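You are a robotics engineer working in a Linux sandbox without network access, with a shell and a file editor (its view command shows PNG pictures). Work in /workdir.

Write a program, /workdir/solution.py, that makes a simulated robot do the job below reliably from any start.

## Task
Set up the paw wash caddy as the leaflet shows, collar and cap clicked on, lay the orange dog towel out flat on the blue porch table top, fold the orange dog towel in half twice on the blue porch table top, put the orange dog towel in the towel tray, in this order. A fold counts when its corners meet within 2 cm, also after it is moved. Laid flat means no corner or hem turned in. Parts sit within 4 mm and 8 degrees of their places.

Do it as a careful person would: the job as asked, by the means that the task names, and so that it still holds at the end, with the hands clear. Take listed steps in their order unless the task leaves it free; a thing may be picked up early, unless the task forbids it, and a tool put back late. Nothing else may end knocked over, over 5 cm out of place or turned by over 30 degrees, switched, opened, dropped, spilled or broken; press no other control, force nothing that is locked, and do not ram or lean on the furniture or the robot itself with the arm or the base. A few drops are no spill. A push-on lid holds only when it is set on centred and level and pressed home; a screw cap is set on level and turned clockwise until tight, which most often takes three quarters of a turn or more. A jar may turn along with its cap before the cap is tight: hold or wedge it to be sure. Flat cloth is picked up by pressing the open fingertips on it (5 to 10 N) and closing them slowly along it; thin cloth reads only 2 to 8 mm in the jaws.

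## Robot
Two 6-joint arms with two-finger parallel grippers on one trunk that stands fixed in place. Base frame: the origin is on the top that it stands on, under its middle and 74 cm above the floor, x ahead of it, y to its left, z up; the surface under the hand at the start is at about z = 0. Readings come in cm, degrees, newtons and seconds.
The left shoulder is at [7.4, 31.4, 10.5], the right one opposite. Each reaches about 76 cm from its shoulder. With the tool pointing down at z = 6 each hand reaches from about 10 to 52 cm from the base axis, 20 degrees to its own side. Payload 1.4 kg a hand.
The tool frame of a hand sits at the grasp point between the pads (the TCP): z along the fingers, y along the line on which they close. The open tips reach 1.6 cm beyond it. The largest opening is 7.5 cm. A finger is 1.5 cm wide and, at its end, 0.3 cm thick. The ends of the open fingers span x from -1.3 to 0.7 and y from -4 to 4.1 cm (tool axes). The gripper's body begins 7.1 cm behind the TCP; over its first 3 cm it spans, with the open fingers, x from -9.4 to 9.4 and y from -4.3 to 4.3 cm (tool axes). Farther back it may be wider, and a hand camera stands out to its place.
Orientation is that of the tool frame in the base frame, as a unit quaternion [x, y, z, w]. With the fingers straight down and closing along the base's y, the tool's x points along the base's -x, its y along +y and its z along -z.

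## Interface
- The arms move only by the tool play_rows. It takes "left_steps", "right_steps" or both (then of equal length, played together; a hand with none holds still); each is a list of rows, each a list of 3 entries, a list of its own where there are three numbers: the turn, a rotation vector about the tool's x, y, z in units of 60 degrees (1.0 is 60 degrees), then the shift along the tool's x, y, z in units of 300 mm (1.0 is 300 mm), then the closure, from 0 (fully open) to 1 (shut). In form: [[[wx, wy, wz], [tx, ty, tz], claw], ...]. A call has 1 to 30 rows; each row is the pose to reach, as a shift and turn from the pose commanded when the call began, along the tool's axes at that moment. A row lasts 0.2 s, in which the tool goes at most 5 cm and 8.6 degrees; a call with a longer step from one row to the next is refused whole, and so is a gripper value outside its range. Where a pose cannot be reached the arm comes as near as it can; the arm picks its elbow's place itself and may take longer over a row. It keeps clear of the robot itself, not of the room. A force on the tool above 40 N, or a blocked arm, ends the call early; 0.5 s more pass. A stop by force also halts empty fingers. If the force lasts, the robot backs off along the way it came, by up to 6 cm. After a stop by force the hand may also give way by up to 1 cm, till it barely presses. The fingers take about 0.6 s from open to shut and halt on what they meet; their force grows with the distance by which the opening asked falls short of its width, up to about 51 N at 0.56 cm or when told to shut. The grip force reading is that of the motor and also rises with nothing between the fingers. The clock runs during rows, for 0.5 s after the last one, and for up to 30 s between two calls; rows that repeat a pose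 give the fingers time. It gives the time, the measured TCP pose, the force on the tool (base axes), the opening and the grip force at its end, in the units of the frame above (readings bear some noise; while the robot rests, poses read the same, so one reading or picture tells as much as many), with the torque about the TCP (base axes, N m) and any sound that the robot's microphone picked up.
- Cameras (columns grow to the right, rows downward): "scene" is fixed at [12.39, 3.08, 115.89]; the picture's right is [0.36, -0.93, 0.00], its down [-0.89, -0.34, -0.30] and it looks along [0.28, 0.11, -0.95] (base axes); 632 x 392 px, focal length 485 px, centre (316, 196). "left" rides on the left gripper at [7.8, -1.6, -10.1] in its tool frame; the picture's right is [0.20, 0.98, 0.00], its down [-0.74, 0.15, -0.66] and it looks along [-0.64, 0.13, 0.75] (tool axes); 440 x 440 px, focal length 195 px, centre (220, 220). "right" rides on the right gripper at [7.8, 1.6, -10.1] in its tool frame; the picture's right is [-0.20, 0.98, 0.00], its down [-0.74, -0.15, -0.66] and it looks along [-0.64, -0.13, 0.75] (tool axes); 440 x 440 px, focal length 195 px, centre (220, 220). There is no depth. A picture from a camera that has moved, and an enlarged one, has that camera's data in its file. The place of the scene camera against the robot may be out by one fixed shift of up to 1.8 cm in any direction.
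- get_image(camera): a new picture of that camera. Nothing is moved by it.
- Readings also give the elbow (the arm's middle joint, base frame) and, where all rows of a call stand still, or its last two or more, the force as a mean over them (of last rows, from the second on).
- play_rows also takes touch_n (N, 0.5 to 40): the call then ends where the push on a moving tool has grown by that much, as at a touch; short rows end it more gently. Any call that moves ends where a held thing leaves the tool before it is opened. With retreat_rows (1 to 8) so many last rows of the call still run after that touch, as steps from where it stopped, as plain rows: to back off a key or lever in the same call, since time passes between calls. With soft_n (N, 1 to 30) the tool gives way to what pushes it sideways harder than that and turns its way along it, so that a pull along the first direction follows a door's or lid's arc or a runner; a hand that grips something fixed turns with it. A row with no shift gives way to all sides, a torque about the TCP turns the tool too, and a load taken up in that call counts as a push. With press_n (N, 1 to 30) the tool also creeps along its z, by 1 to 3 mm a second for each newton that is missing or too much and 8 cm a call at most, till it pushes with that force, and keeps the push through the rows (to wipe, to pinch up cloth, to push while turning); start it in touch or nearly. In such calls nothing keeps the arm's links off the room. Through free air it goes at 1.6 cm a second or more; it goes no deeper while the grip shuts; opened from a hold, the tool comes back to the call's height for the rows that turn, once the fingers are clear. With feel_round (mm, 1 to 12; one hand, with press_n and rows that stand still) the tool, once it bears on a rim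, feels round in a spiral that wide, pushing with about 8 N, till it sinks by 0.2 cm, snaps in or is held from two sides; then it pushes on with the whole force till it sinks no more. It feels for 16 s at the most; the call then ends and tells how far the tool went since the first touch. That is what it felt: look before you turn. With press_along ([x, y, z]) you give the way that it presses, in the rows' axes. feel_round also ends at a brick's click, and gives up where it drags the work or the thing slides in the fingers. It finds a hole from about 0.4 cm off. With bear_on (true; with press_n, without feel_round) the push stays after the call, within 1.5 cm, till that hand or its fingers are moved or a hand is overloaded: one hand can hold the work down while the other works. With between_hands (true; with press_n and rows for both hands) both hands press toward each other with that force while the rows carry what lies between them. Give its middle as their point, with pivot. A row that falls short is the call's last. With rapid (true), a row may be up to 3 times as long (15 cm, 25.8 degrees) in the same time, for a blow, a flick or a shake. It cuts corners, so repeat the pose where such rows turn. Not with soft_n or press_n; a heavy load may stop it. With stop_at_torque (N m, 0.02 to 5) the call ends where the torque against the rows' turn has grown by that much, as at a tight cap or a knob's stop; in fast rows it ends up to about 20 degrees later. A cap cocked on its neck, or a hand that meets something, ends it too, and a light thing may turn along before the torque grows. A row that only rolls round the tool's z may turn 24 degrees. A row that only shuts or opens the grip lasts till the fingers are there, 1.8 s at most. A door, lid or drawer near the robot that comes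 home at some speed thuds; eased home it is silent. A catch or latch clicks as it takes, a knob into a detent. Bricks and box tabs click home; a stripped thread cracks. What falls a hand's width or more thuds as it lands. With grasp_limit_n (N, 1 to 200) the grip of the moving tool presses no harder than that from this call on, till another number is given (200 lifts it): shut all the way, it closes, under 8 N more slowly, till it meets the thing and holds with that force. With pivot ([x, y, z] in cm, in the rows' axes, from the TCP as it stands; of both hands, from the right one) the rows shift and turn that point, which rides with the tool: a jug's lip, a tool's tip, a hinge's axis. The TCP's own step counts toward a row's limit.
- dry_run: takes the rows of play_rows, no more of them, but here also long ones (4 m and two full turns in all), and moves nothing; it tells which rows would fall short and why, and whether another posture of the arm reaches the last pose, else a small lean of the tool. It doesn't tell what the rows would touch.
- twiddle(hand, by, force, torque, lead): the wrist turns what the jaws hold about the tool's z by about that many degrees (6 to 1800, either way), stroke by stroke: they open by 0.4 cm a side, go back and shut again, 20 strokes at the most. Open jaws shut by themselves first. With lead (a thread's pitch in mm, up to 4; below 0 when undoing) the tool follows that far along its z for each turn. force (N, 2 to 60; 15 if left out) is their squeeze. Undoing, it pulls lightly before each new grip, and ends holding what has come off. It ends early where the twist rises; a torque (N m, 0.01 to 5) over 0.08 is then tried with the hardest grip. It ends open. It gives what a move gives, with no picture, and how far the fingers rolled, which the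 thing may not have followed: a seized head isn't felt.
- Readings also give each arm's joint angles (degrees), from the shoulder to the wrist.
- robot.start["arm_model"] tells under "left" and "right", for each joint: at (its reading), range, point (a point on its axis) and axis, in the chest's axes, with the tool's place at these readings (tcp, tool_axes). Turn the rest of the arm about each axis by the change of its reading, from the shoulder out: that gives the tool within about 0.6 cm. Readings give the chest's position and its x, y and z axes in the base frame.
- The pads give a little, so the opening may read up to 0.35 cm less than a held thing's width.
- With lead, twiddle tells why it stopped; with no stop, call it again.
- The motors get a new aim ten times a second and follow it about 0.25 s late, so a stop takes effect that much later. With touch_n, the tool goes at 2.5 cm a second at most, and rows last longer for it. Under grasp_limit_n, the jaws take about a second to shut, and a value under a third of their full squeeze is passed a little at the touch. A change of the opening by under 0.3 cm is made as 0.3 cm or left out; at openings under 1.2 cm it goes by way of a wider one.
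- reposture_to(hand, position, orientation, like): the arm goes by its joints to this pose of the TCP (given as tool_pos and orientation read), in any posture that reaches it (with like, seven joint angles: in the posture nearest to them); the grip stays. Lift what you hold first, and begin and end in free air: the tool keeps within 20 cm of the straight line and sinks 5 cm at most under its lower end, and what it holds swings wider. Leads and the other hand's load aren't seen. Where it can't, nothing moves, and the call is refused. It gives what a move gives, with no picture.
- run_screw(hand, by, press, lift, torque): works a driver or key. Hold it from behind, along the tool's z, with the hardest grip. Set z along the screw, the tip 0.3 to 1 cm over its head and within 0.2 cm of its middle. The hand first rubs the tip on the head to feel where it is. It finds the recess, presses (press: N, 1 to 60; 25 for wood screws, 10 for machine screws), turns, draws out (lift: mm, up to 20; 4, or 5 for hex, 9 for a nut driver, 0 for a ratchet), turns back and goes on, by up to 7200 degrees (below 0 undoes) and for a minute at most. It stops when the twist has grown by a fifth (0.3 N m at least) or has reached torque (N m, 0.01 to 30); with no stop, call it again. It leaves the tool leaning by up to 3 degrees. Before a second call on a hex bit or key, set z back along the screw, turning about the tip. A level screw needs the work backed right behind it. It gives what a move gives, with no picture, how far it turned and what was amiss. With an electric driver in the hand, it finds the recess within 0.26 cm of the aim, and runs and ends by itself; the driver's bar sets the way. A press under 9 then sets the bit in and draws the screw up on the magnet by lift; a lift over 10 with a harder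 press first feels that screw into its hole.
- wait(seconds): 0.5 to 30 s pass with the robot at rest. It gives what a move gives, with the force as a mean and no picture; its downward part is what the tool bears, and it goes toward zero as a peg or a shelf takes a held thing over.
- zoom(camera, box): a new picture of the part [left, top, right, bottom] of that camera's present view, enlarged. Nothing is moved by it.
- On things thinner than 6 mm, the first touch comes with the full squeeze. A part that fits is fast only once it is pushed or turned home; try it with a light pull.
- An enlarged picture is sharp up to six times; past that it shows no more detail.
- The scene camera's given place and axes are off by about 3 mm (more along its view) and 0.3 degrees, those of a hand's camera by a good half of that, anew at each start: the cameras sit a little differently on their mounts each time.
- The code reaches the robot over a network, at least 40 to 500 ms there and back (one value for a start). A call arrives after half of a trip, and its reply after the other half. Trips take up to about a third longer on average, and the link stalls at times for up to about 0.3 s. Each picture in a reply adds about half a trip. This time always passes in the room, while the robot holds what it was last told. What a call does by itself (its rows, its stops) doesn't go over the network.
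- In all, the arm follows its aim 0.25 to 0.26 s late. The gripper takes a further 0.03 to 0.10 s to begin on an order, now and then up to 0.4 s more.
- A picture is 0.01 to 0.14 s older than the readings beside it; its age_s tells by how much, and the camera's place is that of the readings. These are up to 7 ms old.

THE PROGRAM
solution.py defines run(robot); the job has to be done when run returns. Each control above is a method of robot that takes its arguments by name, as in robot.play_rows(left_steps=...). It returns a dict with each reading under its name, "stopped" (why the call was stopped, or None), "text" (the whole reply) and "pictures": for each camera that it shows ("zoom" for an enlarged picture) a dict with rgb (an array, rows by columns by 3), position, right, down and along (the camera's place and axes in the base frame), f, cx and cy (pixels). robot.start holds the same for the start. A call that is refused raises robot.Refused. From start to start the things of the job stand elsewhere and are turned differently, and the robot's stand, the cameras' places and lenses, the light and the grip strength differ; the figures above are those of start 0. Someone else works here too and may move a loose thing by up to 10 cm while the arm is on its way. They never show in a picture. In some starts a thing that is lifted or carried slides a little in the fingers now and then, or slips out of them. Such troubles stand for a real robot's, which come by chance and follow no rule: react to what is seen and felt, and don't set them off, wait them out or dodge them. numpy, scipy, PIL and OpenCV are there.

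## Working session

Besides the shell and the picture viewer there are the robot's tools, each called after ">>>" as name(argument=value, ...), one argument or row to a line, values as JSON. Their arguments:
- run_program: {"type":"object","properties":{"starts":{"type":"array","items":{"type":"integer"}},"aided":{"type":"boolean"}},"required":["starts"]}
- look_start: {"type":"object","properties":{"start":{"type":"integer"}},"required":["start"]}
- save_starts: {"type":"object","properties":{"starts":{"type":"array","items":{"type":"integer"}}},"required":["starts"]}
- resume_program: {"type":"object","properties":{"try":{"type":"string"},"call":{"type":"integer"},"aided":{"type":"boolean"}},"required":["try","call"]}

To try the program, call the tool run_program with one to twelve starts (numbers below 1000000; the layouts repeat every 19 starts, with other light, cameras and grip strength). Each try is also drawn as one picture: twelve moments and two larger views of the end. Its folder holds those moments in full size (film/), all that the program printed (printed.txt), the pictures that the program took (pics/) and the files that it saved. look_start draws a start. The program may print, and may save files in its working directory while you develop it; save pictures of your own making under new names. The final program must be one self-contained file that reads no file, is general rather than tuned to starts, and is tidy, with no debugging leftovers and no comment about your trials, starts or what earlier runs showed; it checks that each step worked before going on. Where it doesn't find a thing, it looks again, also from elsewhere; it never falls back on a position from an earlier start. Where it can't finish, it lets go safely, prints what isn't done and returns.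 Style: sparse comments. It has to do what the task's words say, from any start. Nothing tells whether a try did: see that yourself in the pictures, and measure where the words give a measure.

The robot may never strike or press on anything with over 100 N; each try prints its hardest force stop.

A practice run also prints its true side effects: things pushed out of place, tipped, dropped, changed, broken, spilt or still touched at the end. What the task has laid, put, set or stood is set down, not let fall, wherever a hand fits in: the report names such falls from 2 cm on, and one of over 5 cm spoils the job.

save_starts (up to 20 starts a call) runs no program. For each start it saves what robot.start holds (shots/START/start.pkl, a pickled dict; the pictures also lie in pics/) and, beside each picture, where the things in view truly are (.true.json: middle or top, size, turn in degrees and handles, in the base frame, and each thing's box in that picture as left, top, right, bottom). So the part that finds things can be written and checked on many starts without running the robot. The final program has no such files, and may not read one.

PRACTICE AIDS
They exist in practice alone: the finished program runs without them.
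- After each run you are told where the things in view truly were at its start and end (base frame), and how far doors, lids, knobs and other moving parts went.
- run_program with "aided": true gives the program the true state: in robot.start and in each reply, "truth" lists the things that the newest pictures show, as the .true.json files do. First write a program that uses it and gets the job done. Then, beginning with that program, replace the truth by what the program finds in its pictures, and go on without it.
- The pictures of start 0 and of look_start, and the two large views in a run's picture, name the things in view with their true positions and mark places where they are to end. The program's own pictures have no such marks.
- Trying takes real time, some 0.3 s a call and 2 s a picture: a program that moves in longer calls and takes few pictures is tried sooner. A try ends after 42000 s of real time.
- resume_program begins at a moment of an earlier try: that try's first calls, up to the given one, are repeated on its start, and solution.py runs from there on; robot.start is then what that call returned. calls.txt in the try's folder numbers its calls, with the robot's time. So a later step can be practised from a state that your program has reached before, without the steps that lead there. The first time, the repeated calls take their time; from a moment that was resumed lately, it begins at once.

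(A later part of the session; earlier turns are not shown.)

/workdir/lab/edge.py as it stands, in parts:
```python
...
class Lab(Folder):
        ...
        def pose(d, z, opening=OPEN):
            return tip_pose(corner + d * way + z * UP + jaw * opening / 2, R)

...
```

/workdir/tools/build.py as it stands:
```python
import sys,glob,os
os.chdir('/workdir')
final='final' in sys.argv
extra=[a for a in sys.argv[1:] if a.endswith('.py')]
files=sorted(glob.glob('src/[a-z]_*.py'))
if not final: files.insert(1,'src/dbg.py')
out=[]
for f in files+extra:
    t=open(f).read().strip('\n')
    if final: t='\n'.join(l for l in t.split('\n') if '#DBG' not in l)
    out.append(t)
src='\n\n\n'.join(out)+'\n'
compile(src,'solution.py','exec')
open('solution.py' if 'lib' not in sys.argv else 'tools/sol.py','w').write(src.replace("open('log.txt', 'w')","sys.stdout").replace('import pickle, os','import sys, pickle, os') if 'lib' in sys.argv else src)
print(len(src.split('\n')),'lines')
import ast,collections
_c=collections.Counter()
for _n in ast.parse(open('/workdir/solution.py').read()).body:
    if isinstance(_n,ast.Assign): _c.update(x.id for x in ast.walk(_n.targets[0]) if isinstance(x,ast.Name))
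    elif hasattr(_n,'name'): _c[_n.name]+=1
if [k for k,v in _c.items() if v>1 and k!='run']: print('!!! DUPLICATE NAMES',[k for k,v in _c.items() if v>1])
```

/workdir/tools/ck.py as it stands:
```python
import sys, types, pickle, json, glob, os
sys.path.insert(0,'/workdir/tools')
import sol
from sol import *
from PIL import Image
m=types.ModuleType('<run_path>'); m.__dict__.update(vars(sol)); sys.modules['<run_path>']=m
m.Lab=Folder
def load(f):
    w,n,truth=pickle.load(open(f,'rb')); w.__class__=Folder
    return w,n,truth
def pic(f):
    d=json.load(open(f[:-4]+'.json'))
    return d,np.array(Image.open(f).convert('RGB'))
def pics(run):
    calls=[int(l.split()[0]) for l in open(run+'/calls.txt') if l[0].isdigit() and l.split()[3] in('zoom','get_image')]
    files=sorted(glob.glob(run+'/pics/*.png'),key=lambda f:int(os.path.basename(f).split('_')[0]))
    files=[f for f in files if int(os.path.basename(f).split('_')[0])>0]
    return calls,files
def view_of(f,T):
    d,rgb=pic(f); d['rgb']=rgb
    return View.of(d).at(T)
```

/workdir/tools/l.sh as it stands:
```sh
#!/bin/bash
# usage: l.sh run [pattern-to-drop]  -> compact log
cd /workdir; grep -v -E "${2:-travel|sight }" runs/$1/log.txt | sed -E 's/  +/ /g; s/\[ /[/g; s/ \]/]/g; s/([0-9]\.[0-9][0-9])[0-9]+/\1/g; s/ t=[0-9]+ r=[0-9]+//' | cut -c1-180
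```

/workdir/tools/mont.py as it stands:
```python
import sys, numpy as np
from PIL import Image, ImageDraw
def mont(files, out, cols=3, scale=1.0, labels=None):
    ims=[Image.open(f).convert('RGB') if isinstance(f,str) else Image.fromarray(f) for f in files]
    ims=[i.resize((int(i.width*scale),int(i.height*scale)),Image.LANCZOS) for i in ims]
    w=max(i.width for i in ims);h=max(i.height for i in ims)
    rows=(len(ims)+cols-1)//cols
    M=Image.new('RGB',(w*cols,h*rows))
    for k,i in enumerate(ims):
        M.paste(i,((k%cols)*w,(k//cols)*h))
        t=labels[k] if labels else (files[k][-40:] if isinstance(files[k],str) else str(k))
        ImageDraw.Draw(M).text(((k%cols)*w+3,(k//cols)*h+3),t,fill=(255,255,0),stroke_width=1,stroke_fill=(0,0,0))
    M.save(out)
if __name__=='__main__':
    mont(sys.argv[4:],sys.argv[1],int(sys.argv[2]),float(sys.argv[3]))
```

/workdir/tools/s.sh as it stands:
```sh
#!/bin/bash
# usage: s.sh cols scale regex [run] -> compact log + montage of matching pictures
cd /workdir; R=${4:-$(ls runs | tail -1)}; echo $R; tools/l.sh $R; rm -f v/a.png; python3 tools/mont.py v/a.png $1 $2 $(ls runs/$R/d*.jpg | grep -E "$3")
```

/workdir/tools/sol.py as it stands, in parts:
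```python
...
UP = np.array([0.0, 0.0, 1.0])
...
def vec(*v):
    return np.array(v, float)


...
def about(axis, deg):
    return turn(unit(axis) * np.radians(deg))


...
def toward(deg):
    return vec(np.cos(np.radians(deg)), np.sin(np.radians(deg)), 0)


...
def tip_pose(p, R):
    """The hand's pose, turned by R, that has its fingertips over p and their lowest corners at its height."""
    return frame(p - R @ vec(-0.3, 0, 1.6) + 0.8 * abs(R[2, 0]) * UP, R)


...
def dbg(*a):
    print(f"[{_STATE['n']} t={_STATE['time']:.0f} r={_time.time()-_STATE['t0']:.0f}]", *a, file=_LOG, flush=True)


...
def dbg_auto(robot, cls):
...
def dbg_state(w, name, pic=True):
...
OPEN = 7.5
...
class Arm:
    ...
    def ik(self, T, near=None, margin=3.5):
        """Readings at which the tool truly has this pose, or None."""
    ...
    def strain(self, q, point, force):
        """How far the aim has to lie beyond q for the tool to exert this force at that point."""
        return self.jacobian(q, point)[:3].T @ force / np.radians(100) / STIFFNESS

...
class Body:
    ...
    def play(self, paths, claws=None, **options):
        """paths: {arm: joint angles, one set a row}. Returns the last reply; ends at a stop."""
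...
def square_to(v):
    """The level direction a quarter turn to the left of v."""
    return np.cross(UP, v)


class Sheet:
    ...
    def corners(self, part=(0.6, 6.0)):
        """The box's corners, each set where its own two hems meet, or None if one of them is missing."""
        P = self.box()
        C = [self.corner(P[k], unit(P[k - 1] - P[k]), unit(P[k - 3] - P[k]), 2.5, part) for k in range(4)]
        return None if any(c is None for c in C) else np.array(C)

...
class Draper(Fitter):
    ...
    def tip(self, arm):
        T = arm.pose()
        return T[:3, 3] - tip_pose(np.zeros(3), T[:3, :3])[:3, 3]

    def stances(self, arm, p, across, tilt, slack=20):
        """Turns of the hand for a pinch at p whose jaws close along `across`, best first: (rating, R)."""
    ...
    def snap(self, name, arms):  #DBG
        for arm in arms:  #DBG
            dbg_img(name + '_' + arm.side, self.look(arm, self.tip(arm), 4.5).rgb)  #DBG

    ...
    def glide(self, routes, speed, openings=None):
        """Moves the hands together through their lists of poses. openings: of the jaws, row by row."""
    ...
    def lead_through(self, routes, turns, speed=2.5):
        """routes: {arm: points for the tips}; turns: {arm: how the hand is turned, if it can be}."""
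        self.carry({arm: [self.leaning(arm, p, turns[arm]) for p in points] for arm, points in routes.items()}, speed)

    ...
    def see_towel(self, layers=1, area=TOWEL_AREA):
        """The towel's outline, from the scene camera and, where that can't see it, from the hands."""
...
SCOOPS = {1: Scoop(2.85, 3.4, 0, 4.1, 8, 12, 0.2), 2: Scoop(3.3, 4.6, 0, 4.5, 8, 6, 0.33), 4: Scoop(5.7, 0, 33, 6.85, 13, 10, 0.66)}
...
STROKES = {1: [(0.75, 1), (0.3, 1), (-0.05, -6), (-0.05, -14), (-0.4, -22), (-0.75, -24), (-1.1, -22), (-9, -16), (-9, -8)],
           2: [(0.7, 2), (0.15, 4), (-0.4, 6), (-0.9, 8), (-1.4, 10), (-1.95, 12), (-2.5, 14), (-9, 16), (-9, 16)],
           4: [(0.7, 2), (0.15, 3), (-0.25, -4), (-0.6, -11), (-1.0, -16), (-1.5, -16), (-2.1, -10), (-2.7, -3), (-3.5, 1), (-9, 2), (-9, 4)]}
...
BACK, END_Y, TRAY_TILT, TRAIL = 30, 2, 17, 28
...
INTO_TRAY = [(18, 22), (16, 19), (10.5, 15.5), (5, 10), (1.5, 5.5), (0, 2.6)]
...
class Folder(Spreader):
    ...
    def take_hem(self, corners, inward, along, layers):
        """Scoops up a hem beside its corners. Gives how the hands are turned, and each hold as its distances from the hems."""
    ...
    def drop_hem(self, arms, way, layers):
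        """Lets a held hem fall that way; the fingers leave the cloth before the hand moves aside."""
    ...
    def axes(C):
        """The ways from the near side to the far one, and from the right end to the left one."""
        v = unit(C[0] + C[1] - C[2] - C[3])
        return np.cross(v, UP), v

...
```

>>> resume_program(
  try="137_start134",
  call=473,
  aided=true,
)

```text
start 134: the program ran to its end; ended at 798 s after 34 calls; force stops 0; side effects: none; picture: runs/138_start134/film.png
truly, at the start (base frame, cm): paw washer middle [35.4, 25.7, 4.1], turned -41.0 degrees; paw soap middle [37.3, 17.8, 5.0], turned -82.0 degrees; paw balm stick middle [24.9, 28.3, 3.8], turned 156.0 degrees; mud brush middle [42.4, 42.4, 3.5], turned 105.0 degrees; bristle liner middle [32.1, 35.5, 4.5], turned -106.0 degrees; splash collar middle [28.6, 49.1, 1.4], turned -148.0 degrees; balm cap middle [42.7, 52.8, 1.1], turned -133.0 degrees; orange dog towel middle [42.1, -5.3, 2.3], its own corners [[46.0, -7.9, 0.3], [51.5, 2.0, 0.3], [47.5, -4.9, 6.5], [37.0, -19.8, 0.5]], 25% lying open; blue porch table top top [57.5, 0.0, 0.0], turned -180.0 degrees; tray top [40.0, -35.0, 0.4], turned -90.0 degrees; towel tray middle [40.0, -35.0, 1.5], turned -90.0 degrees; paw wash caddy middle [50.0, 29.5, 1.5], turned -90.0 degrees
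truly, at the end (base frame, cm): paw washer middle [53.3, 32.7, 4.6], turned 11.0 degrees; paw soap middle [54.2, 25.3, 5.5], turned -68.0 degrees; paw balm stick middle [46.2, 25.1, 4.3], turned 115.0 degrees; mud brush middle [45.5, 32.8, 4.0], turned 90.0 degrees; bristle liner middle [53.4, 32.7, 5.4], turned -114.0 degrees; splash collar middle [53.3, 32.7, 8.9], turned 175.0 degrees; balm cap middle [46.2, 25.1, 7.5], turned -172.0 degrees; orange dog towel middle [39.1, -28.7, 1.7], its own corners [[29.9, -41.6, 0.7], [31.0, -42.1, 1.0], [28.2, -20.6, 0.3], [29.2, -19.8, 2.0]], 38% lying open; blue porch table top top [57.5, 0.0, 0.0], turned -180.0 degrees; tray top [40.0, -35.0, 0.4], turned -90.0 degrees; paw wash caddy middle [50.1, 29.5, 1.5], turned -90.0 degrees; towel tray middle [40.0, -35.0, 1.5], turned -90.0 degrees
```

```bash
cd /workdir && tools/s.sh 4 0.6 'towel_|before|under|raised|shut|down'
```

```text
138_start134
[473] resumed 137_start134/ck_quarter_473.pkl 0.0
[473] PARAMS {'yc': 8, 'over': 4.5, 'h': 50, 'tau': 45, 'press': 5, 'swing': 0, 'bite': 3.0, 'tt': 0, 'at': (9.5, 6.0), 'stop': 9}
[476] towel [[38.4, 0.4, 2.0], [38.1, 1.2, 2.3], [38.9, 0.2, 0.3], [38.8, 0.5, 1.5]] open 0.26 top 4.3
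[477] TOWEL quarter [[38.4, 0.4, 2.0], [38.1, 1.2, 2.3], [38.9, 0.2, 0.3], [38.8, 0.5, 1.5]] top 4.3
[477] A-B [0.3 -0.8] D-C [-0.1 0.3] B-C [-0.8 1.] A-D [-0.4 -0.1] max 1.28
[480] pressed [-0.03 0.07 1.4] [-0.1 1. 4.4]
[480] TOWEL quarter_pressed [[38.4, 0.4, 2.0], [38.0, 1.3, 2.4], [38.9, 0.2, 0.3], [38.8, 0.6, 1.5]] top 4.4
[480] A-B [0.4 -0.9] D-C [-0.1 0.4] B-C [-0.9 1.1] A-D [-0.4 -0.2] max 1.42
[481] slid [0.51 -0.81 1.49] [2.1 -2.3 3.5]
[485] TOWEL quarter_edge [[16.6, 5.8, -0.3], [17.3, 6.1, 1.3], [18.5, 5.2, -2.7], [17.0, 5.6, -0.9]] top 3.7
[485] A-B [-0.7 -0.3] D-C [-1.5 0.4] B-C [-1.2 0.9] A-D [-0.4 0.2] max 1.99
[490] corner right [14.75 8.] [0.47 -1.69] tip [14.8 7.67 5.]
[492] TOWEL quarter_under [[16.6, 5.8, -0.3], [17.3, 6.1, 1.3], [18.5, 5.2, -2.7], [17.0, 5.6, -1.0]] top 3.7
[492] A-B [-0.7 -0.3] D-C [-1.5 0.4] B-C [-1.2 0.9] A-D [-0.4 0.2] max 1.99
[494] TOWEL quarter_raised [[17.6, 7.0, 2.1], [17.8, 6.8, 4.1], [18.6, 5.2, -2.7], [16.9, 5.7, -0.9]] top 4.1
[494] A-B [-0.2 0.2] D-C [-1.7 0.5] B-C [-0.8 1.6] A-D [0.7 1.3] max 2.06
[495] reply play_rows stopped in row 8 (right hand): the held thing left the tool; the commanded pose is now the measured one {'stopped in row 8 (right hand)': 'the held thing left
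[495] grip 0.82 [2.28 3. 1.45]
[496] TOWEL quarter_shut [[17.9, 7.2, 2.3], [16.9, 6.4, 4.3], [18.8, 4.2, -3.8], [16.6, 4.9, -2.5]] top 4.3
[496] A-B [1. 0.8] D-C [-2.2 0.7] B-C [-1.9 2.2] A-D [1.3 2.3] max 3.13
[497] reply reposture_to stopped (right hand): the held thing left the tool; the commanded pose is now the measured one {'stopped (right hand)': 'the held thing left the tool; the 
[498] TOWEL quarter_hang [[24.9, 11.1, 25.5], [23.8, 10.2, 27.5], [21.2, -1.2, -9.7], [18.6, -0.2, -9.9]] top 27.5
[498] A-B [1.1 0.9] D-C [-2.6 1.] B-C [2.6 11.4] A-D [6.3 11.3] max 12.94
[498] opening 0.65
[502] TOWEL quarter_down [[32.5, -39.8, 2.9], [31.4, -40.7, 4.9], [28.2, -20.6, 0.3], [29.2, -19.8, 2.0]] top 5.2
[502] A-B [1.1 0.9] D-C [1. 0.8] B-C [3.2 -20.1] A-D [3.3 -20.] max 21.02
[502] opening 0.65 [-0.08 0.16 1.97]
[507] TOWEL tray [[29.9, -41.6, 0.7], [31.0, -42.1, 1.0], [28.2, -20.6, 0.3], [29.2, -19.8, 2.0]] top 5.2
[507] A-B [-1.1 0.5] D-C [1. 0.8] B-C [2.8 -21.5] A-D [0.7 -21.8] max 22.37
```

View /workdir/v/a.png

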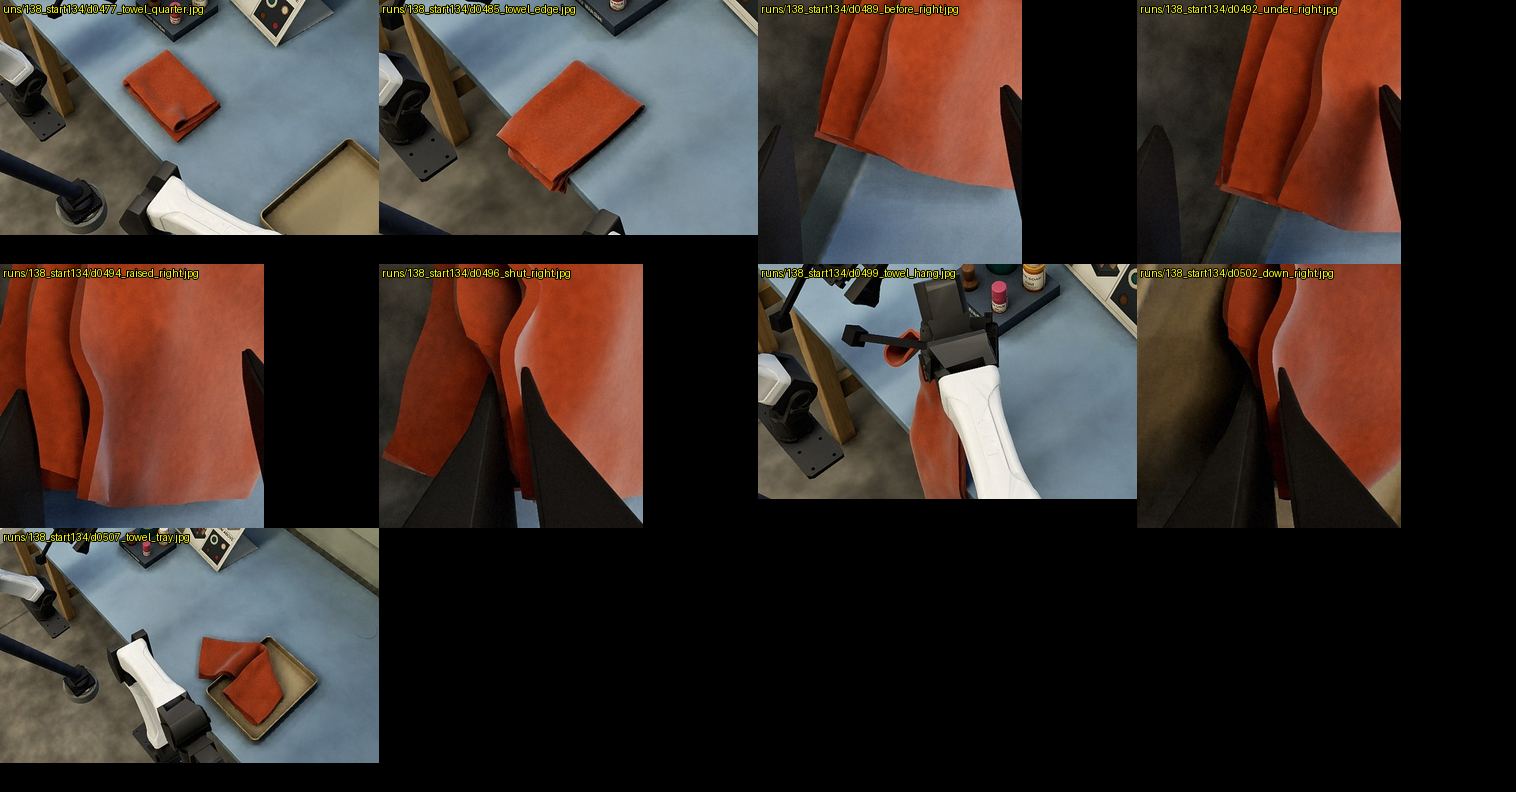

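```bash
cd /workdir; python3 tools/st2.py '13[67]' | sed -E 's/  +/ /g'
```

```text
137 134 473 d 5.71 tt 15.2 C [+38.9 +0.2] seen-C [-1.2 +0.5] A,B,D-C [-0.5 +0.2] [-0.8 +1.0] [-0.1 +0.3] zC 0.3 hold [+4.6 +3.1] tipz 1.06 g 0.87 zshut [+1.5 +3.2 +4.1 +4.6] 1.3>0.9
137 139 856 d 5.64 tt 23.8 C [+38.3 +0.0] seen-C [-0.4 +0.9] A,B,D-C [+0.3 +1.3] [-0.4 +1.2] [+0.0 +0.0] zC 0.5 hold [+4.7 +3.1] tipz 0.97 g 0.84 zshut [+1.7 +2.3 +3.8 +5.1] 1.3>1.1
137 136 759 d 5.84 tt 13.9 C [+38.8 +2.0] seen-C [-0.2 -1.0] A,B,D-C [-0.1 -1.0] [-0.3 -0.4] [+0.1 -0.6] zC 0.3 hold [+4.8 +3.5] tipz 0.86 g 0.81 zshut [+1.5 +1.7 +4.4 +4.8] 1.0>1.4
137 138 835 d 5.87 tt 22.3 C [+36.3 +2.9] seen-C [-0.2 -0.5] A,B,D-C [+0.5 -1.0] [+0.0 -0.5] [+0.4 -0.9] zC 0.3 hold [+4.5 +3.4] tipz 0.89 g 0.81 zshut [+1.4 +1.9 +2.9 +4.9] 1.1>1.4
136 115 735 d 6.06 tt 15.8 C [+37.4 +1.2] seen-C [-1.0 -0.4] A,B,D-C [-0.5 +0.1] [-0.4 +0.5] [-0.3 -0.5] zC 0.3 hold [+4.9 +3.6] tipz 1.29 g 0.85 zshut [+1.0 +1.8 +4.1 +5.0] 1.0>1.5
137 132 852 d 5.94 tt 25.5 C [+38.1 +0.8] seen-C [-0.4 +0.9] A,B,D-C [+0.2 +1.6] [-0.2 +1.1] [-0.3 +0.3] zC 0.3 hold [+4.6 +3.2] tipz 0.89 g 0.81 zshut [+1.7 +2.5 +4.1 +5.4] 1.6>1.7
137 135 712 d 5.64 tt 24.3 C [+37.2 +0.2] seen-C [+0.5 -0.3] A,B,D-C [+0.7 -1.1] [-0.2 +0.2] [+0.2 -0.1] zC 0.3 hold [+4.5 +3.1] tipz 0.81 g 0.85 zshut [+1.1 +2.7 +4.3 +4.5] 1.6>1.7
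137 137 838 d 6.11 tt 14.0 C [+38.1 +0.2] seen-C [+0.8 +0.2] A,B,D-C [-0.2 -0.5] [+0.3 +1.0] [-0.4 +0.1] zC 0.3 hold [+5.1 +3.4] tipz 1.01 g 0.87 zshut [+1.1 +1.7 +2.6 +5.1] 1.6>1.7
137 139 465 d 6.18 tt 23.4 C [+37.4 +1.8] seen-C [+0.4 +0.5] A,B,D-C [+0.3 +1.0] [-0.8 -0.4] [-0.1 -0.2] zC 0.4 hold [+5.0 +3.6] tipz 0.97 g 0.84 zshut [+1.4 +3.6 +4.0 +5.8] 1.8>2.1
137 129 448 d 6.19 tt 26.2 C [+39.1 +0.5] seen-C [+0.5 +0.8] A,B,D-C [+0.4 +0.3] [+0.9 +0.9] [+0.2 +0.3] zC 0.4 hold [+4.8 +3.6] tipz 1.05 g 0.8 zshut [+1.2 +1.4 +4.5 +5.5] 1.3>2.1
136 200 599 d 5.15 tt 13.7 C [+35.4 +0.7] seen-C [+0.6 -0.4] A,B,D-C [+0.2 -0.4] [+1.1 +1.3] [-0.1 -0.1] zC 0.3 hold [+4.2 +3.1] tipz 1.07 g 0.78 zshut [+1.3 +2.5 +4.1 +4.0] 1.9>2.3
137 141 850 d 5.83 tt 6.8 C [+37.1 +0.3] seen-C [-0.1 +0.2] A,B,D-C [-0.4 -0.5] [+0.6 +0.7] [+0.3 -0.3] zC 0.3 hold [+4.5 +3.1] tipz 1.03 g 0.73 zshut [+1.2 +2.0 +3.6 +4.3] 1.6>2.3
137 135 884 d 6.04 tt 10.7 C [+38.6 +0.9] seen-C [-0.1 -0.0] A,B,D-C [-0.7 -0.7] [-0.3 +0.9] [+0.0 -0.1] zC 0.3 hold [+5.0 +3.4] tipz 0.79 g 0.81 zshut [+1.5 +1.7 +2.6 +5.2] 1.6>2.7
137 136 579 d 5.57 tt 10.4 C [+37.3 +0.8] seen-C [+0.1 +0.1] A,B,D-C [+0.2 +0.0] [+1.4 +2.0] [+0.3 +0.8] zC 0.3 hold [+4.5 +3.5] tipz 0.89 g 0.78 zshut [+1.4 +2.5 +2.6 +5.0] 2.4>2.9
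137 137 462 d 5.92 tt 16.5 C [+36.9 +0.8] seen-C [+1.9 +0.6] A,B,D-C [+0.3 -0.4] [+0.9 +1.1] [+0.3 +0.2] zC 0.3 hold [+4.8 +3.5] tipz 1.06 g 0.81 zshut [+1.2 +3.2 +4.6 +5.2] 1.6>2.9
137 140 875 d 5.96 tt 8.8 C [+36.0 -0.6] seen-C [+1.6 +0.7] A,B,D-C [+1.5 +0.4] [+0.9 +2.8] [+1.3 +1.1] zC 0.3 hold [+4.6 +3.6] tipz 0.99 g 0.81 zshut [+1.3 +3.1 +4.8 +4.1] 2.9>3.4
137 135 517 d 6.01 tt 7.1 C [+36.3 -1.0] seen-C [+1.1 +0.9] A,B,D-C [+1.0 +0.1] [+1.0 +1.6] [+0.5 +0.4] zC 0.7 hold [+5.0 +3.3] tipz 0.83 g 0.85 zshut [+1.7 +3.0 +4.4 +5.1] 1.9>4.1
137 139 1021 d 5.57 tt 26.6 C [+38.9 +1.4] seen-C [+0.0 -0.2] A,B,D-C [+0.1 -1.3] [+0.2 -0.9] [-0.3 -0.1] zC 0.3 hold [+4.6 +3.0] tipz 1.01 g 0.79 zshut [+1.0 +2.5 +4.2 +5.5] 1.3>4.8
137 137 703 d 5.78 tt 24.8 C [+36.4 +1.3] seen-C [+1.2 -0.1] A,B,D-C [+1.1 -0.8] [+0.2 +0.4] [+1.2 +0.0] zC 0.3 hold [+4.6 +3.0] tipz 1.15 g 0.72 zshut [+1.3 +1.8 +4.8 +4.1] 1.5>11.6
137 140 640 d 5.76 tt 23.3 C [+37.6 +1.3] seen-C [-0.9 -0.8] A,B,D-C [-1.4 -1.3] [-1.2 +0.4] [-0.5 -0.5] zC 0.3 hold [+4.4 +3.4] tipz 0.98 g 0.78 zshut [+1.8 +2.5 +2.2 +4.4] 1.9>13.4
137 134 941 d 5.69 tt 20.4 C [+39.9 +0.9] seen-C [-1.6 -0.5] A,B,D-C [-0.7 -1.3] [-1.2 +0.4] [-0.2 -0.2] zC 0.4 hold [+4.4 +3.6] tipz 1.06 g 0.8 zshut [+1.9 +1.7 +2.7 +4.5] 1.8>14.0
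137 129 948 d 5.85 tt 10.6 C [+40.9 +0.9] seen-C [-0.5 +0.1] A,B,D-C [+0.0 -0.9] [-0.2 +0.2] [-0.1 -0.2] zC 0.3 hold [+4.5 +3.5] tipz 1.02 g 0.81 zshut [+1.5 +1.8 +5.1 +5.3] 1.1>14.5
137 132 603 d 5.33 tt 25.1 C [+40.0 +0.5] seen-C [+1.2 +0.9] A,B,D-C [+1.6 -0.3] [+1.0 +0.8] [+0.6 +0.1] zC 0.3 hold [+4.3 +2.9] tipz 1.02 g 0.74 zshut [+1.2 +1.8 +2.4 +4.8] 1.6>15.8
137 139 627 d 5.7 tt 16.4 C [+37.4 +0.9] seen-C [-0.7 -0.8] A,B,D-C [-1.5 -1.5] [-1.6 +0.6] [+0.0 -0.2] zC 0.3 hold [+4.5 +3.3] tipz 1.1 g 0.68 zshut [+0.7 +2.1 +3.6 +3.2] 2.1>17.7
137 141 489 d 5.66 tt 23.4 C [+36.5 +1.4] seen-C [-1.2 -0.9] A,B,D-C [-0.7 -1.6] [-1.2 +0.3] [+0.6 -0.5] zC 0.3 hold [+4.4 +3.1] tipz 1.06 g 0.67 zshut [+0.4 +2.2 +2.6 +3.2] 2.0>19.7
137 140 468 d 5.46 tt 5.2 C [+38.2 +1.5] seen-C [-0.7 -1.1] A,B,D-C [-1.1 -1.7] [-2.8 +0.2] [-0.2 -0.9] zC 0.4 hold [+4.1 +3.3] tipz 0.98 g 0.78 zshut [+0.8 +2.3 +2.5 +3.0] 2.8>22.2
137 138 518 d 5.93 tt 25.2 C [+32.2 +2.5] seen-C [+1.0 -0.1] A,B,D-C [+0.9 -0.5] [+1.0 +0.9] [+0.8 +0.0] zC 0.3 hold [+4.7 +3.2] tipz 0.73 g 0.78 zshut [+1.4 +1.7 +4.5 +5.2] 1.4>22.6
137 129 658 d 6.09 tt 10.2 C [+36.6 +0.1] seen-C [+0.7 +0.8] A,B,D-C [+0.5 +0.1] [+1.1 +0.7] [+0.1 +0.0] zC 0.3 hold [+4.9 +3.3] tipz 0.96 g 0.78 zshut [+0.6 +2.9 +2.5 +3.4] 1.3>22.6
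```

```bash
cd /workdir && cat > lab/restow.py <<'E'
RISING = STROKES[4]
FLAT = [(0.7, 1), (0.0, 2), (-0.7, 3), (-1.4, 4), (-2.1, 6), (-2.8, 8), (-3.5, 10), (-4.2, 10), (-9, 10), (-9, 10)]
VARIANTS = [dict(stroke='FLAT', press=6, tt=10), dict(stroke='FLAT', press=6, tt=10), dict(stroke='FLAT', press=0, tt=17)]


class Lab(Folder):
    def unsweep(self, arm, way, force, floor, span, tilts):
        R = arm.pose()[:3, :3]
        jaw = R[:, 1] * np.sign(R[:, 1] @ way)
        p = self.tip(arm) - jaw * arm.opening / 2
        self.glide({arm: [tip_pose(self.tip(arm) * [1, 1, 0] + (floor + 1.1) * UP, R)]}, 0.7)
        push = arm.strain(arm.q, self.tip(arm), -force * UP)
        self.play({arm: [arm.aim + t * push for t in (0.3, 0.6, 1)]})
        self.snap('pressed', [arm]); dbg_state(self, 'quarter_pressed', False); dbg('tip', self.tip(arm), arm.force)
        widths = np.linspace(0.8, span, 8)
        q = []
        for width, tilt in zip(widths, np.linspace(0, tilts, 8)):
            Q = about(square_to(-way), -tilt) @ R if False else about(square_to(way), tilt) @ R
            q.append(arm.ik(tip_pose(p + Q[:, 1] * np.sign(Q[:, 1] @ way) * width / 2, Q), arm.q, -3))
        self.play({arm: [arm.aim + x - q[0] for x in q + q[-1:]]}, {arm: 1 - widths / OPEN})
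        self.snap('opened', [arm]); dbg_state(self, 'quarter_opened', False); dbg('tip', self.tip(arm), arm.force)
        self.play({arm: [arm.q + t * (arm.aim - arm.q) for t in (0.5, 0)]})
        self.lead_through({arm: [self.tip(arm) + d * way + z * UP for d, z in ((0.2, 1), (1.0, 3), (1, 8))]}, {arm: arm.pose()[:3, :3]}, 1.5)

    def restow(self, C, P):
        arm = self.right
        STROKES[4] = globals()[P['stroke']]
        u, v = self.axes(C)
        turns, holds = self.take_hem({arm: C[2]}, v, {arm: -u}, 4)
        (a, b), p, R = holds[arm], self.tip(arm) * [1, 1, 0], turns[arm]
        trail, way = about(UP, TRAIL) @ v, about(UP, SCOOPS[4].slant) @ v
        goal = vec(38.5, 0, 0) + a * v - b * u
        self.lead_through({arm: [p + 5 * UP, p + 2 * trail + 13 * UP, p + 8 * trail + 25 * UP, goal + 18 * trail + 25 * UP]}, turns, 1.5)
        self.snap('hang', [arm]); dbg_state(self, 'hang', False); dbg('opening', arm.opening)
        self.lead_through({arm: [goal + d * trail + h * UP for d, h in INTO_TRAY[:-1] + [(0, 2.2)]]}, {arm: about(square_to(-way), P['tt']) @ R if P['press'] else about(square_to(way), P['tt']) @ R}, 1.2)
        dbg('opening', arm.opening)
        if P['press']:
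            self.snap('down', [arm]); dbg_state(self, 'quarter_down', False)
            self.unsweep(arm, -way, P['press'], 0, P.get('span', 6.85), -P['tt'])
        else:
            self.drop_hem([arm], -way, 4)


def run(robot):
    w = dbg_auto(robot, Lab)
    try:
        sheet = w.see_towel(4)
        dbg_state(w, 'quarter')
        for P in VARIANTS:
            dbg('PARAMS', P)
            w.restow(sheet.corners(), P)
            w.snap('after', [w.right])
            sheet = w.see_towel(4)
            dbg_state(w, 'quarter')
    except Exception:
        import traceback; dbg('STOPPED', traceback.format_exc())
E
python3 tools/build.py lab/restow.py; python3 - <<'E'
import sys; sys.path.insert(0,'/workdir/tools')
from ck import *
np.set_printoptions(suppress=True,precision=2,linewidth=200)
w=load('/workdir/runs/137_start134/ck_quarter_473.pkl')[0]
way=toward(123)
R=w.stances(w.right,vec(36,2,0),-way,13,0)[0][1]
print('tool z . way', R[:,2]@way, 'after sweep +10', (about(square_to(-way),10)@R)[:,2]@way, 'tray tilt 17', (about(square_to(way),17)@R)[:,2]@way)
E
```

```text
2822 lines
tool z . way 0.2249510543436439 after sweep +10 0.3907311284889042 tray tilt 17 -0.0697564737440557
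```

>>> resume_program(
  try="137_start134",
  call=473,
  aided=true,
)

```text
start 134: the program ran to its end; ended at 866 s after 75 calls; force stops 0; side effects: none; picture: runs/139_start134/film.png
truly, at the start (base frame, cm): paw washer middle [35.4, 25.7, 4.1], turned -41.0 degrees; paw soap middle [37.3, 17.8, 5.0], turned -82.0 degrees; paw balm stick middle [24.9, 28.3, 3.8], turned 156.0 degrees; mud brush middle [42.4, 42.4, 3.5], turned 105.0 degrees; bristle liner middle [32.1, 35.5, 4.5], turned -106.0 degrees; splash collar middle [28.6, 49.1, 1.4], turned -148.0 degrees; balm cap middle [42.7, 52.8, 1.1], turned -133.0 degrees; orange dog towel middle [42.1, -5.3, 2.3], its own corners [[46.0, -7.9, 0.3], [51.5, 2.0, 0.3], [47.5, -4.9, 6.5], [37.0, -19.8, 0.5]], 25% lying open; blue porch table top top [57.5, 0.0, 0.0], turned -180.0 degrees; tray top [40.0, -35.0, 0.4], turned -90.0 degrees; towel tray middle [40.0, -35.0, 1.5], turned -90.0 degrees; paw wash caddy middle [50.0, 29.5, 1.5], turned -90.0 degrees
truly, at the end (base frame, cm): paw washer middle [53.3, 32.7, 4.6], turned 11.0 degrees; paw soap middle [54.2, 25.3, 5.5], turned -68.0 degrees; paw balm stick middle [46.2, 25.1, 4.3], turned 115.0 degrees; mud brush middle [45.5, 32.8, 4.0], turned 90.0 degrees; bristle liner middle [53.4, 32.7, 5.4], turned -114.0 degrees; splash collar middle [53.3, 32.7, 8.9], turned 175.0 degrees; balm cap middle [46.2, 25.1, 7.5], turned -172.0 degrees; orange dog towel middle [34.8, 12.0, 1.8], its own corners [[35.8, 1.7, 2.1], [36.7, 0.9, 3.1], [36.9, 4.4, 0.3], [36.3, 1.9, 1.8]], 25% lying open; blue porch table top top [57.5, 0.0, 0.0], turned -180.0 degrees; tray top [40.0, -35.0, 0.4], turned -90.0 degrees; paw wash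 caddy middle [50.1, 29.5, 1.5], turned -90.0 degrees; towel tray middle [40.0, -35.0, 1.5], turned -90.0 degrees; leaflet middle [72.4, 24.0, 13.3], turned -96.0 degrees
```

```bash
cd /workdir && tools/s.sh 7 0.5 'shut|hang|down|pressed|opened|after|towel_q' | grep -v -E "folded|\] towel|share"
```

```text
139_start134
[473] resumed 137_start134/ck_quarter_473.pkl 0.0
[477] TOWEL quarter [[38.4, 0.4, 2.0], [38.1, 1.2, 2.3], [38.9, 0.2, 0.3], [38.8, 0.5, 1.5]] top 4.3
[477] A-B [0.3 -0.8] D-C [-0.1 0.3] B-C [-0.8 1.] A-D [-0.4 -0.1] max 1.28
[477] PARAMS {'stroke': 'FLAT', 'press': 6, 'tt': 10}
[480] corner right [38.09 0.86] [-0.43 -0.22] tip [36.67 2.87 5.97]
[483] holds [4.47 3.22]
[484] shut [0.26 -1.43 1.13 0.99 51.8]
[485] grip 0.99
[486] TOWEL shut [[37.3, 2.5, 4.7], [37.4, 3.0, 5.2], [36.5, 3.7, 1.2], [36.4, 2.8, 3.0]] top 5.2
[488] TOWEL hang [[28.9, 17.1, 27.0], [28.7, 17.2, 27.6], [29.5, 19.7, 24.3], [28.7, 18.1, 25.4]] top 27.6
[488] opening 0.93
[489] opening 0.91
[490] TOWEL quarter_down [[37.2, 3.5, 5.5], [37.2, 3.9, 6.0], [36.5, 4.8, 2.0], [36.4, 3.8, 3.7]] top 6.0
[490] A-B [0. -0.4] D-C [-0.1 -1.] B-C [0.7 -0.9] A-D [0.8 -0.3] max 1.48
[493] TOWEL quarter_pressed [[37.2, 3.5, 4.8], [37.1, 3.9, 5.3], [36.4, 4.8, 1.3], [36.3, 3.8, 3.1]] top 5.3
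[493] A-B [0.1 -0.4] D-C [-0.1 -1.] B-C [0.7 -0.9] A-D [0.9 -0.3] max 1.53
[493] tip [35.02 4.98 1.4] [1.3 -0.3 11.]
[495] TOWEL quarter_opened [[36.9, 2.9, 3.5], [37.4, 2.7, 4.2], [36.4, 4.8, 1.5], [37.3, 3.3, 2.4]] top 4.4
[495] A-B [-0.5 0.2] D-C [0.9 -1.5] B-C [1. -2.1] A-D [-0.4 -0.4] max 2.33
[495] tip [34.4 6.01 1.54] [-4.9 6.4 10.6]
[502] TOWEL quarter [[37.0, 1.9, 1.5], [37.5, 1.9, 2.1], [38.1, 3.1, 0.6], [37.7, 2.6, 1.5]] top 4.4
[502] A-B [-0.5 0.] D-C [-0.4 -0.5] B-C [-0.6 -1.2] A-D [-0.7 -0.7] max 1.63
[502] PARAMS {'stroke': 'FLAT', 'press': 6, 'tt': 10}
[505] corner right [37.7 3.32] [-0.54 -0.36] tip [36.62 5.44 5.97]
[508] holds [4.55 3.25]
[509] shut [0.16 -1.23 1.16 0.97 53.3]
[510] grip 0.95
[511] TOWEL shut [[35.3, 5.4, 2.9], [36.7, 4.4, 5.8], [36.4, 6.3, 1.5], [36.0, 5.6, 2.7]] top 5.8
[513] TOWEL hang [[30.8, 19.3, 25.0], [31.0, 16.9, 27.5], [32.4, 20.6, 24.7], [31.6, 19.5, 25.2]] top 27.8
[513] opening 0.91
[514] opening 0.89
[515] TOWEL quarter_down [[35.8, 4.1, 4.0], [37.1, 3.0, 7.1], [36.8, 5.1, 2.6], [36.5, 4.3, 3.8]] top 7.1
[515] A-B [-1.3 1.1] D-C [-0.3 -0.8] B-C [0.3 -2.1] A-D [-0.7 -0.2] max 2.12
[518] TOWEL quarter_pressed [[35.7, 4.1, 3.2], [37.2, 2.9, 6.2], [36.8, 5.2, 1.8], [36.5, 4.4, 3.0]] top 6.2
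[518] A-B [-1.5 1.2] D-C [-0.3 -0.8] B-C [0.4 -2.3] A-D [-0.8 -0.3] max 2.33
[518] tip [35.63 5.79 1.57] [0.8 -1.2 9.]
[520] TOWEL quarter_opened [[35.9, 3.3, 2.1], [36.5, 2.5, 3.4], [36.5, 4.5, 0.3], [36.5, 3.7, 1.9]] top 4.2
[520] A-B [-0.6 0.8] D-C [0. -0.8] B-C [0. -2.] A-D [-0.6 -0.4] max 2.0
[520] tip [35.61 6.12 1.55] [-3.8 5.7 8.7]
[527] TOWEL quarter [[35.6, 2.5, 1.8], [36.1, 1.7, 2.8], [36.5, 4.0, 0.3], [36.2, 2.9, 1.7]] top 3.9
[527] A-B [-0.5 0.8] D-C [-0.3 -1.1] B-C [-0.4 -2.3] A-D [-0.6 -0.4] max 2.33
[527] PARAMS {'stroke': 'FLAT', 'press': 0, 'tt': 17}
[530] corner right [37.15 3.64] [-0.47 -1.8] tip [36.47 5.96 6.02]
[533] holds [4.65 3.41]
[534] shut [-0.09 -1.02 1.26 1.08 49.2]
[535] grip 1.06
[536] TOWEL shut [[35.4, 5.1, 2.3], [37.1, 4.1, 4.9], [36.1, 5.8, 1.1], [35.6, 5.3, 2.0]] top 5.4
[538] TOWEL hang [[34.5, 21.0, 24.1], [35.2, 19.0, 26.2], [35.7, 22.2, 23.4], [34.9, 21.4, 23.9]] top 26.8
[538] opening 1.03
[539] opening 0.91
[540] TOWEL down [[36.5, 5.4, 4.0], [37.4, 5.4, 7.6], [37.5, 3.6, 1.3], [36.8, 5.4, 3.5]] top 7.6
[541] release tilt 0.96
[548] TOWEL quarter [[35.8, 1.7, 2.1], [36.7, 0.9, 3.1], [36.9, 4.4, 0.3], [36.3, 1.9, 1.8]] top 4.0
[548] A-B [-0.9 0.8] D-C [-0.6 -2.5] B-C [-0.2 -3.5] A-D [-0.5 -0.2] max 3.51
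```

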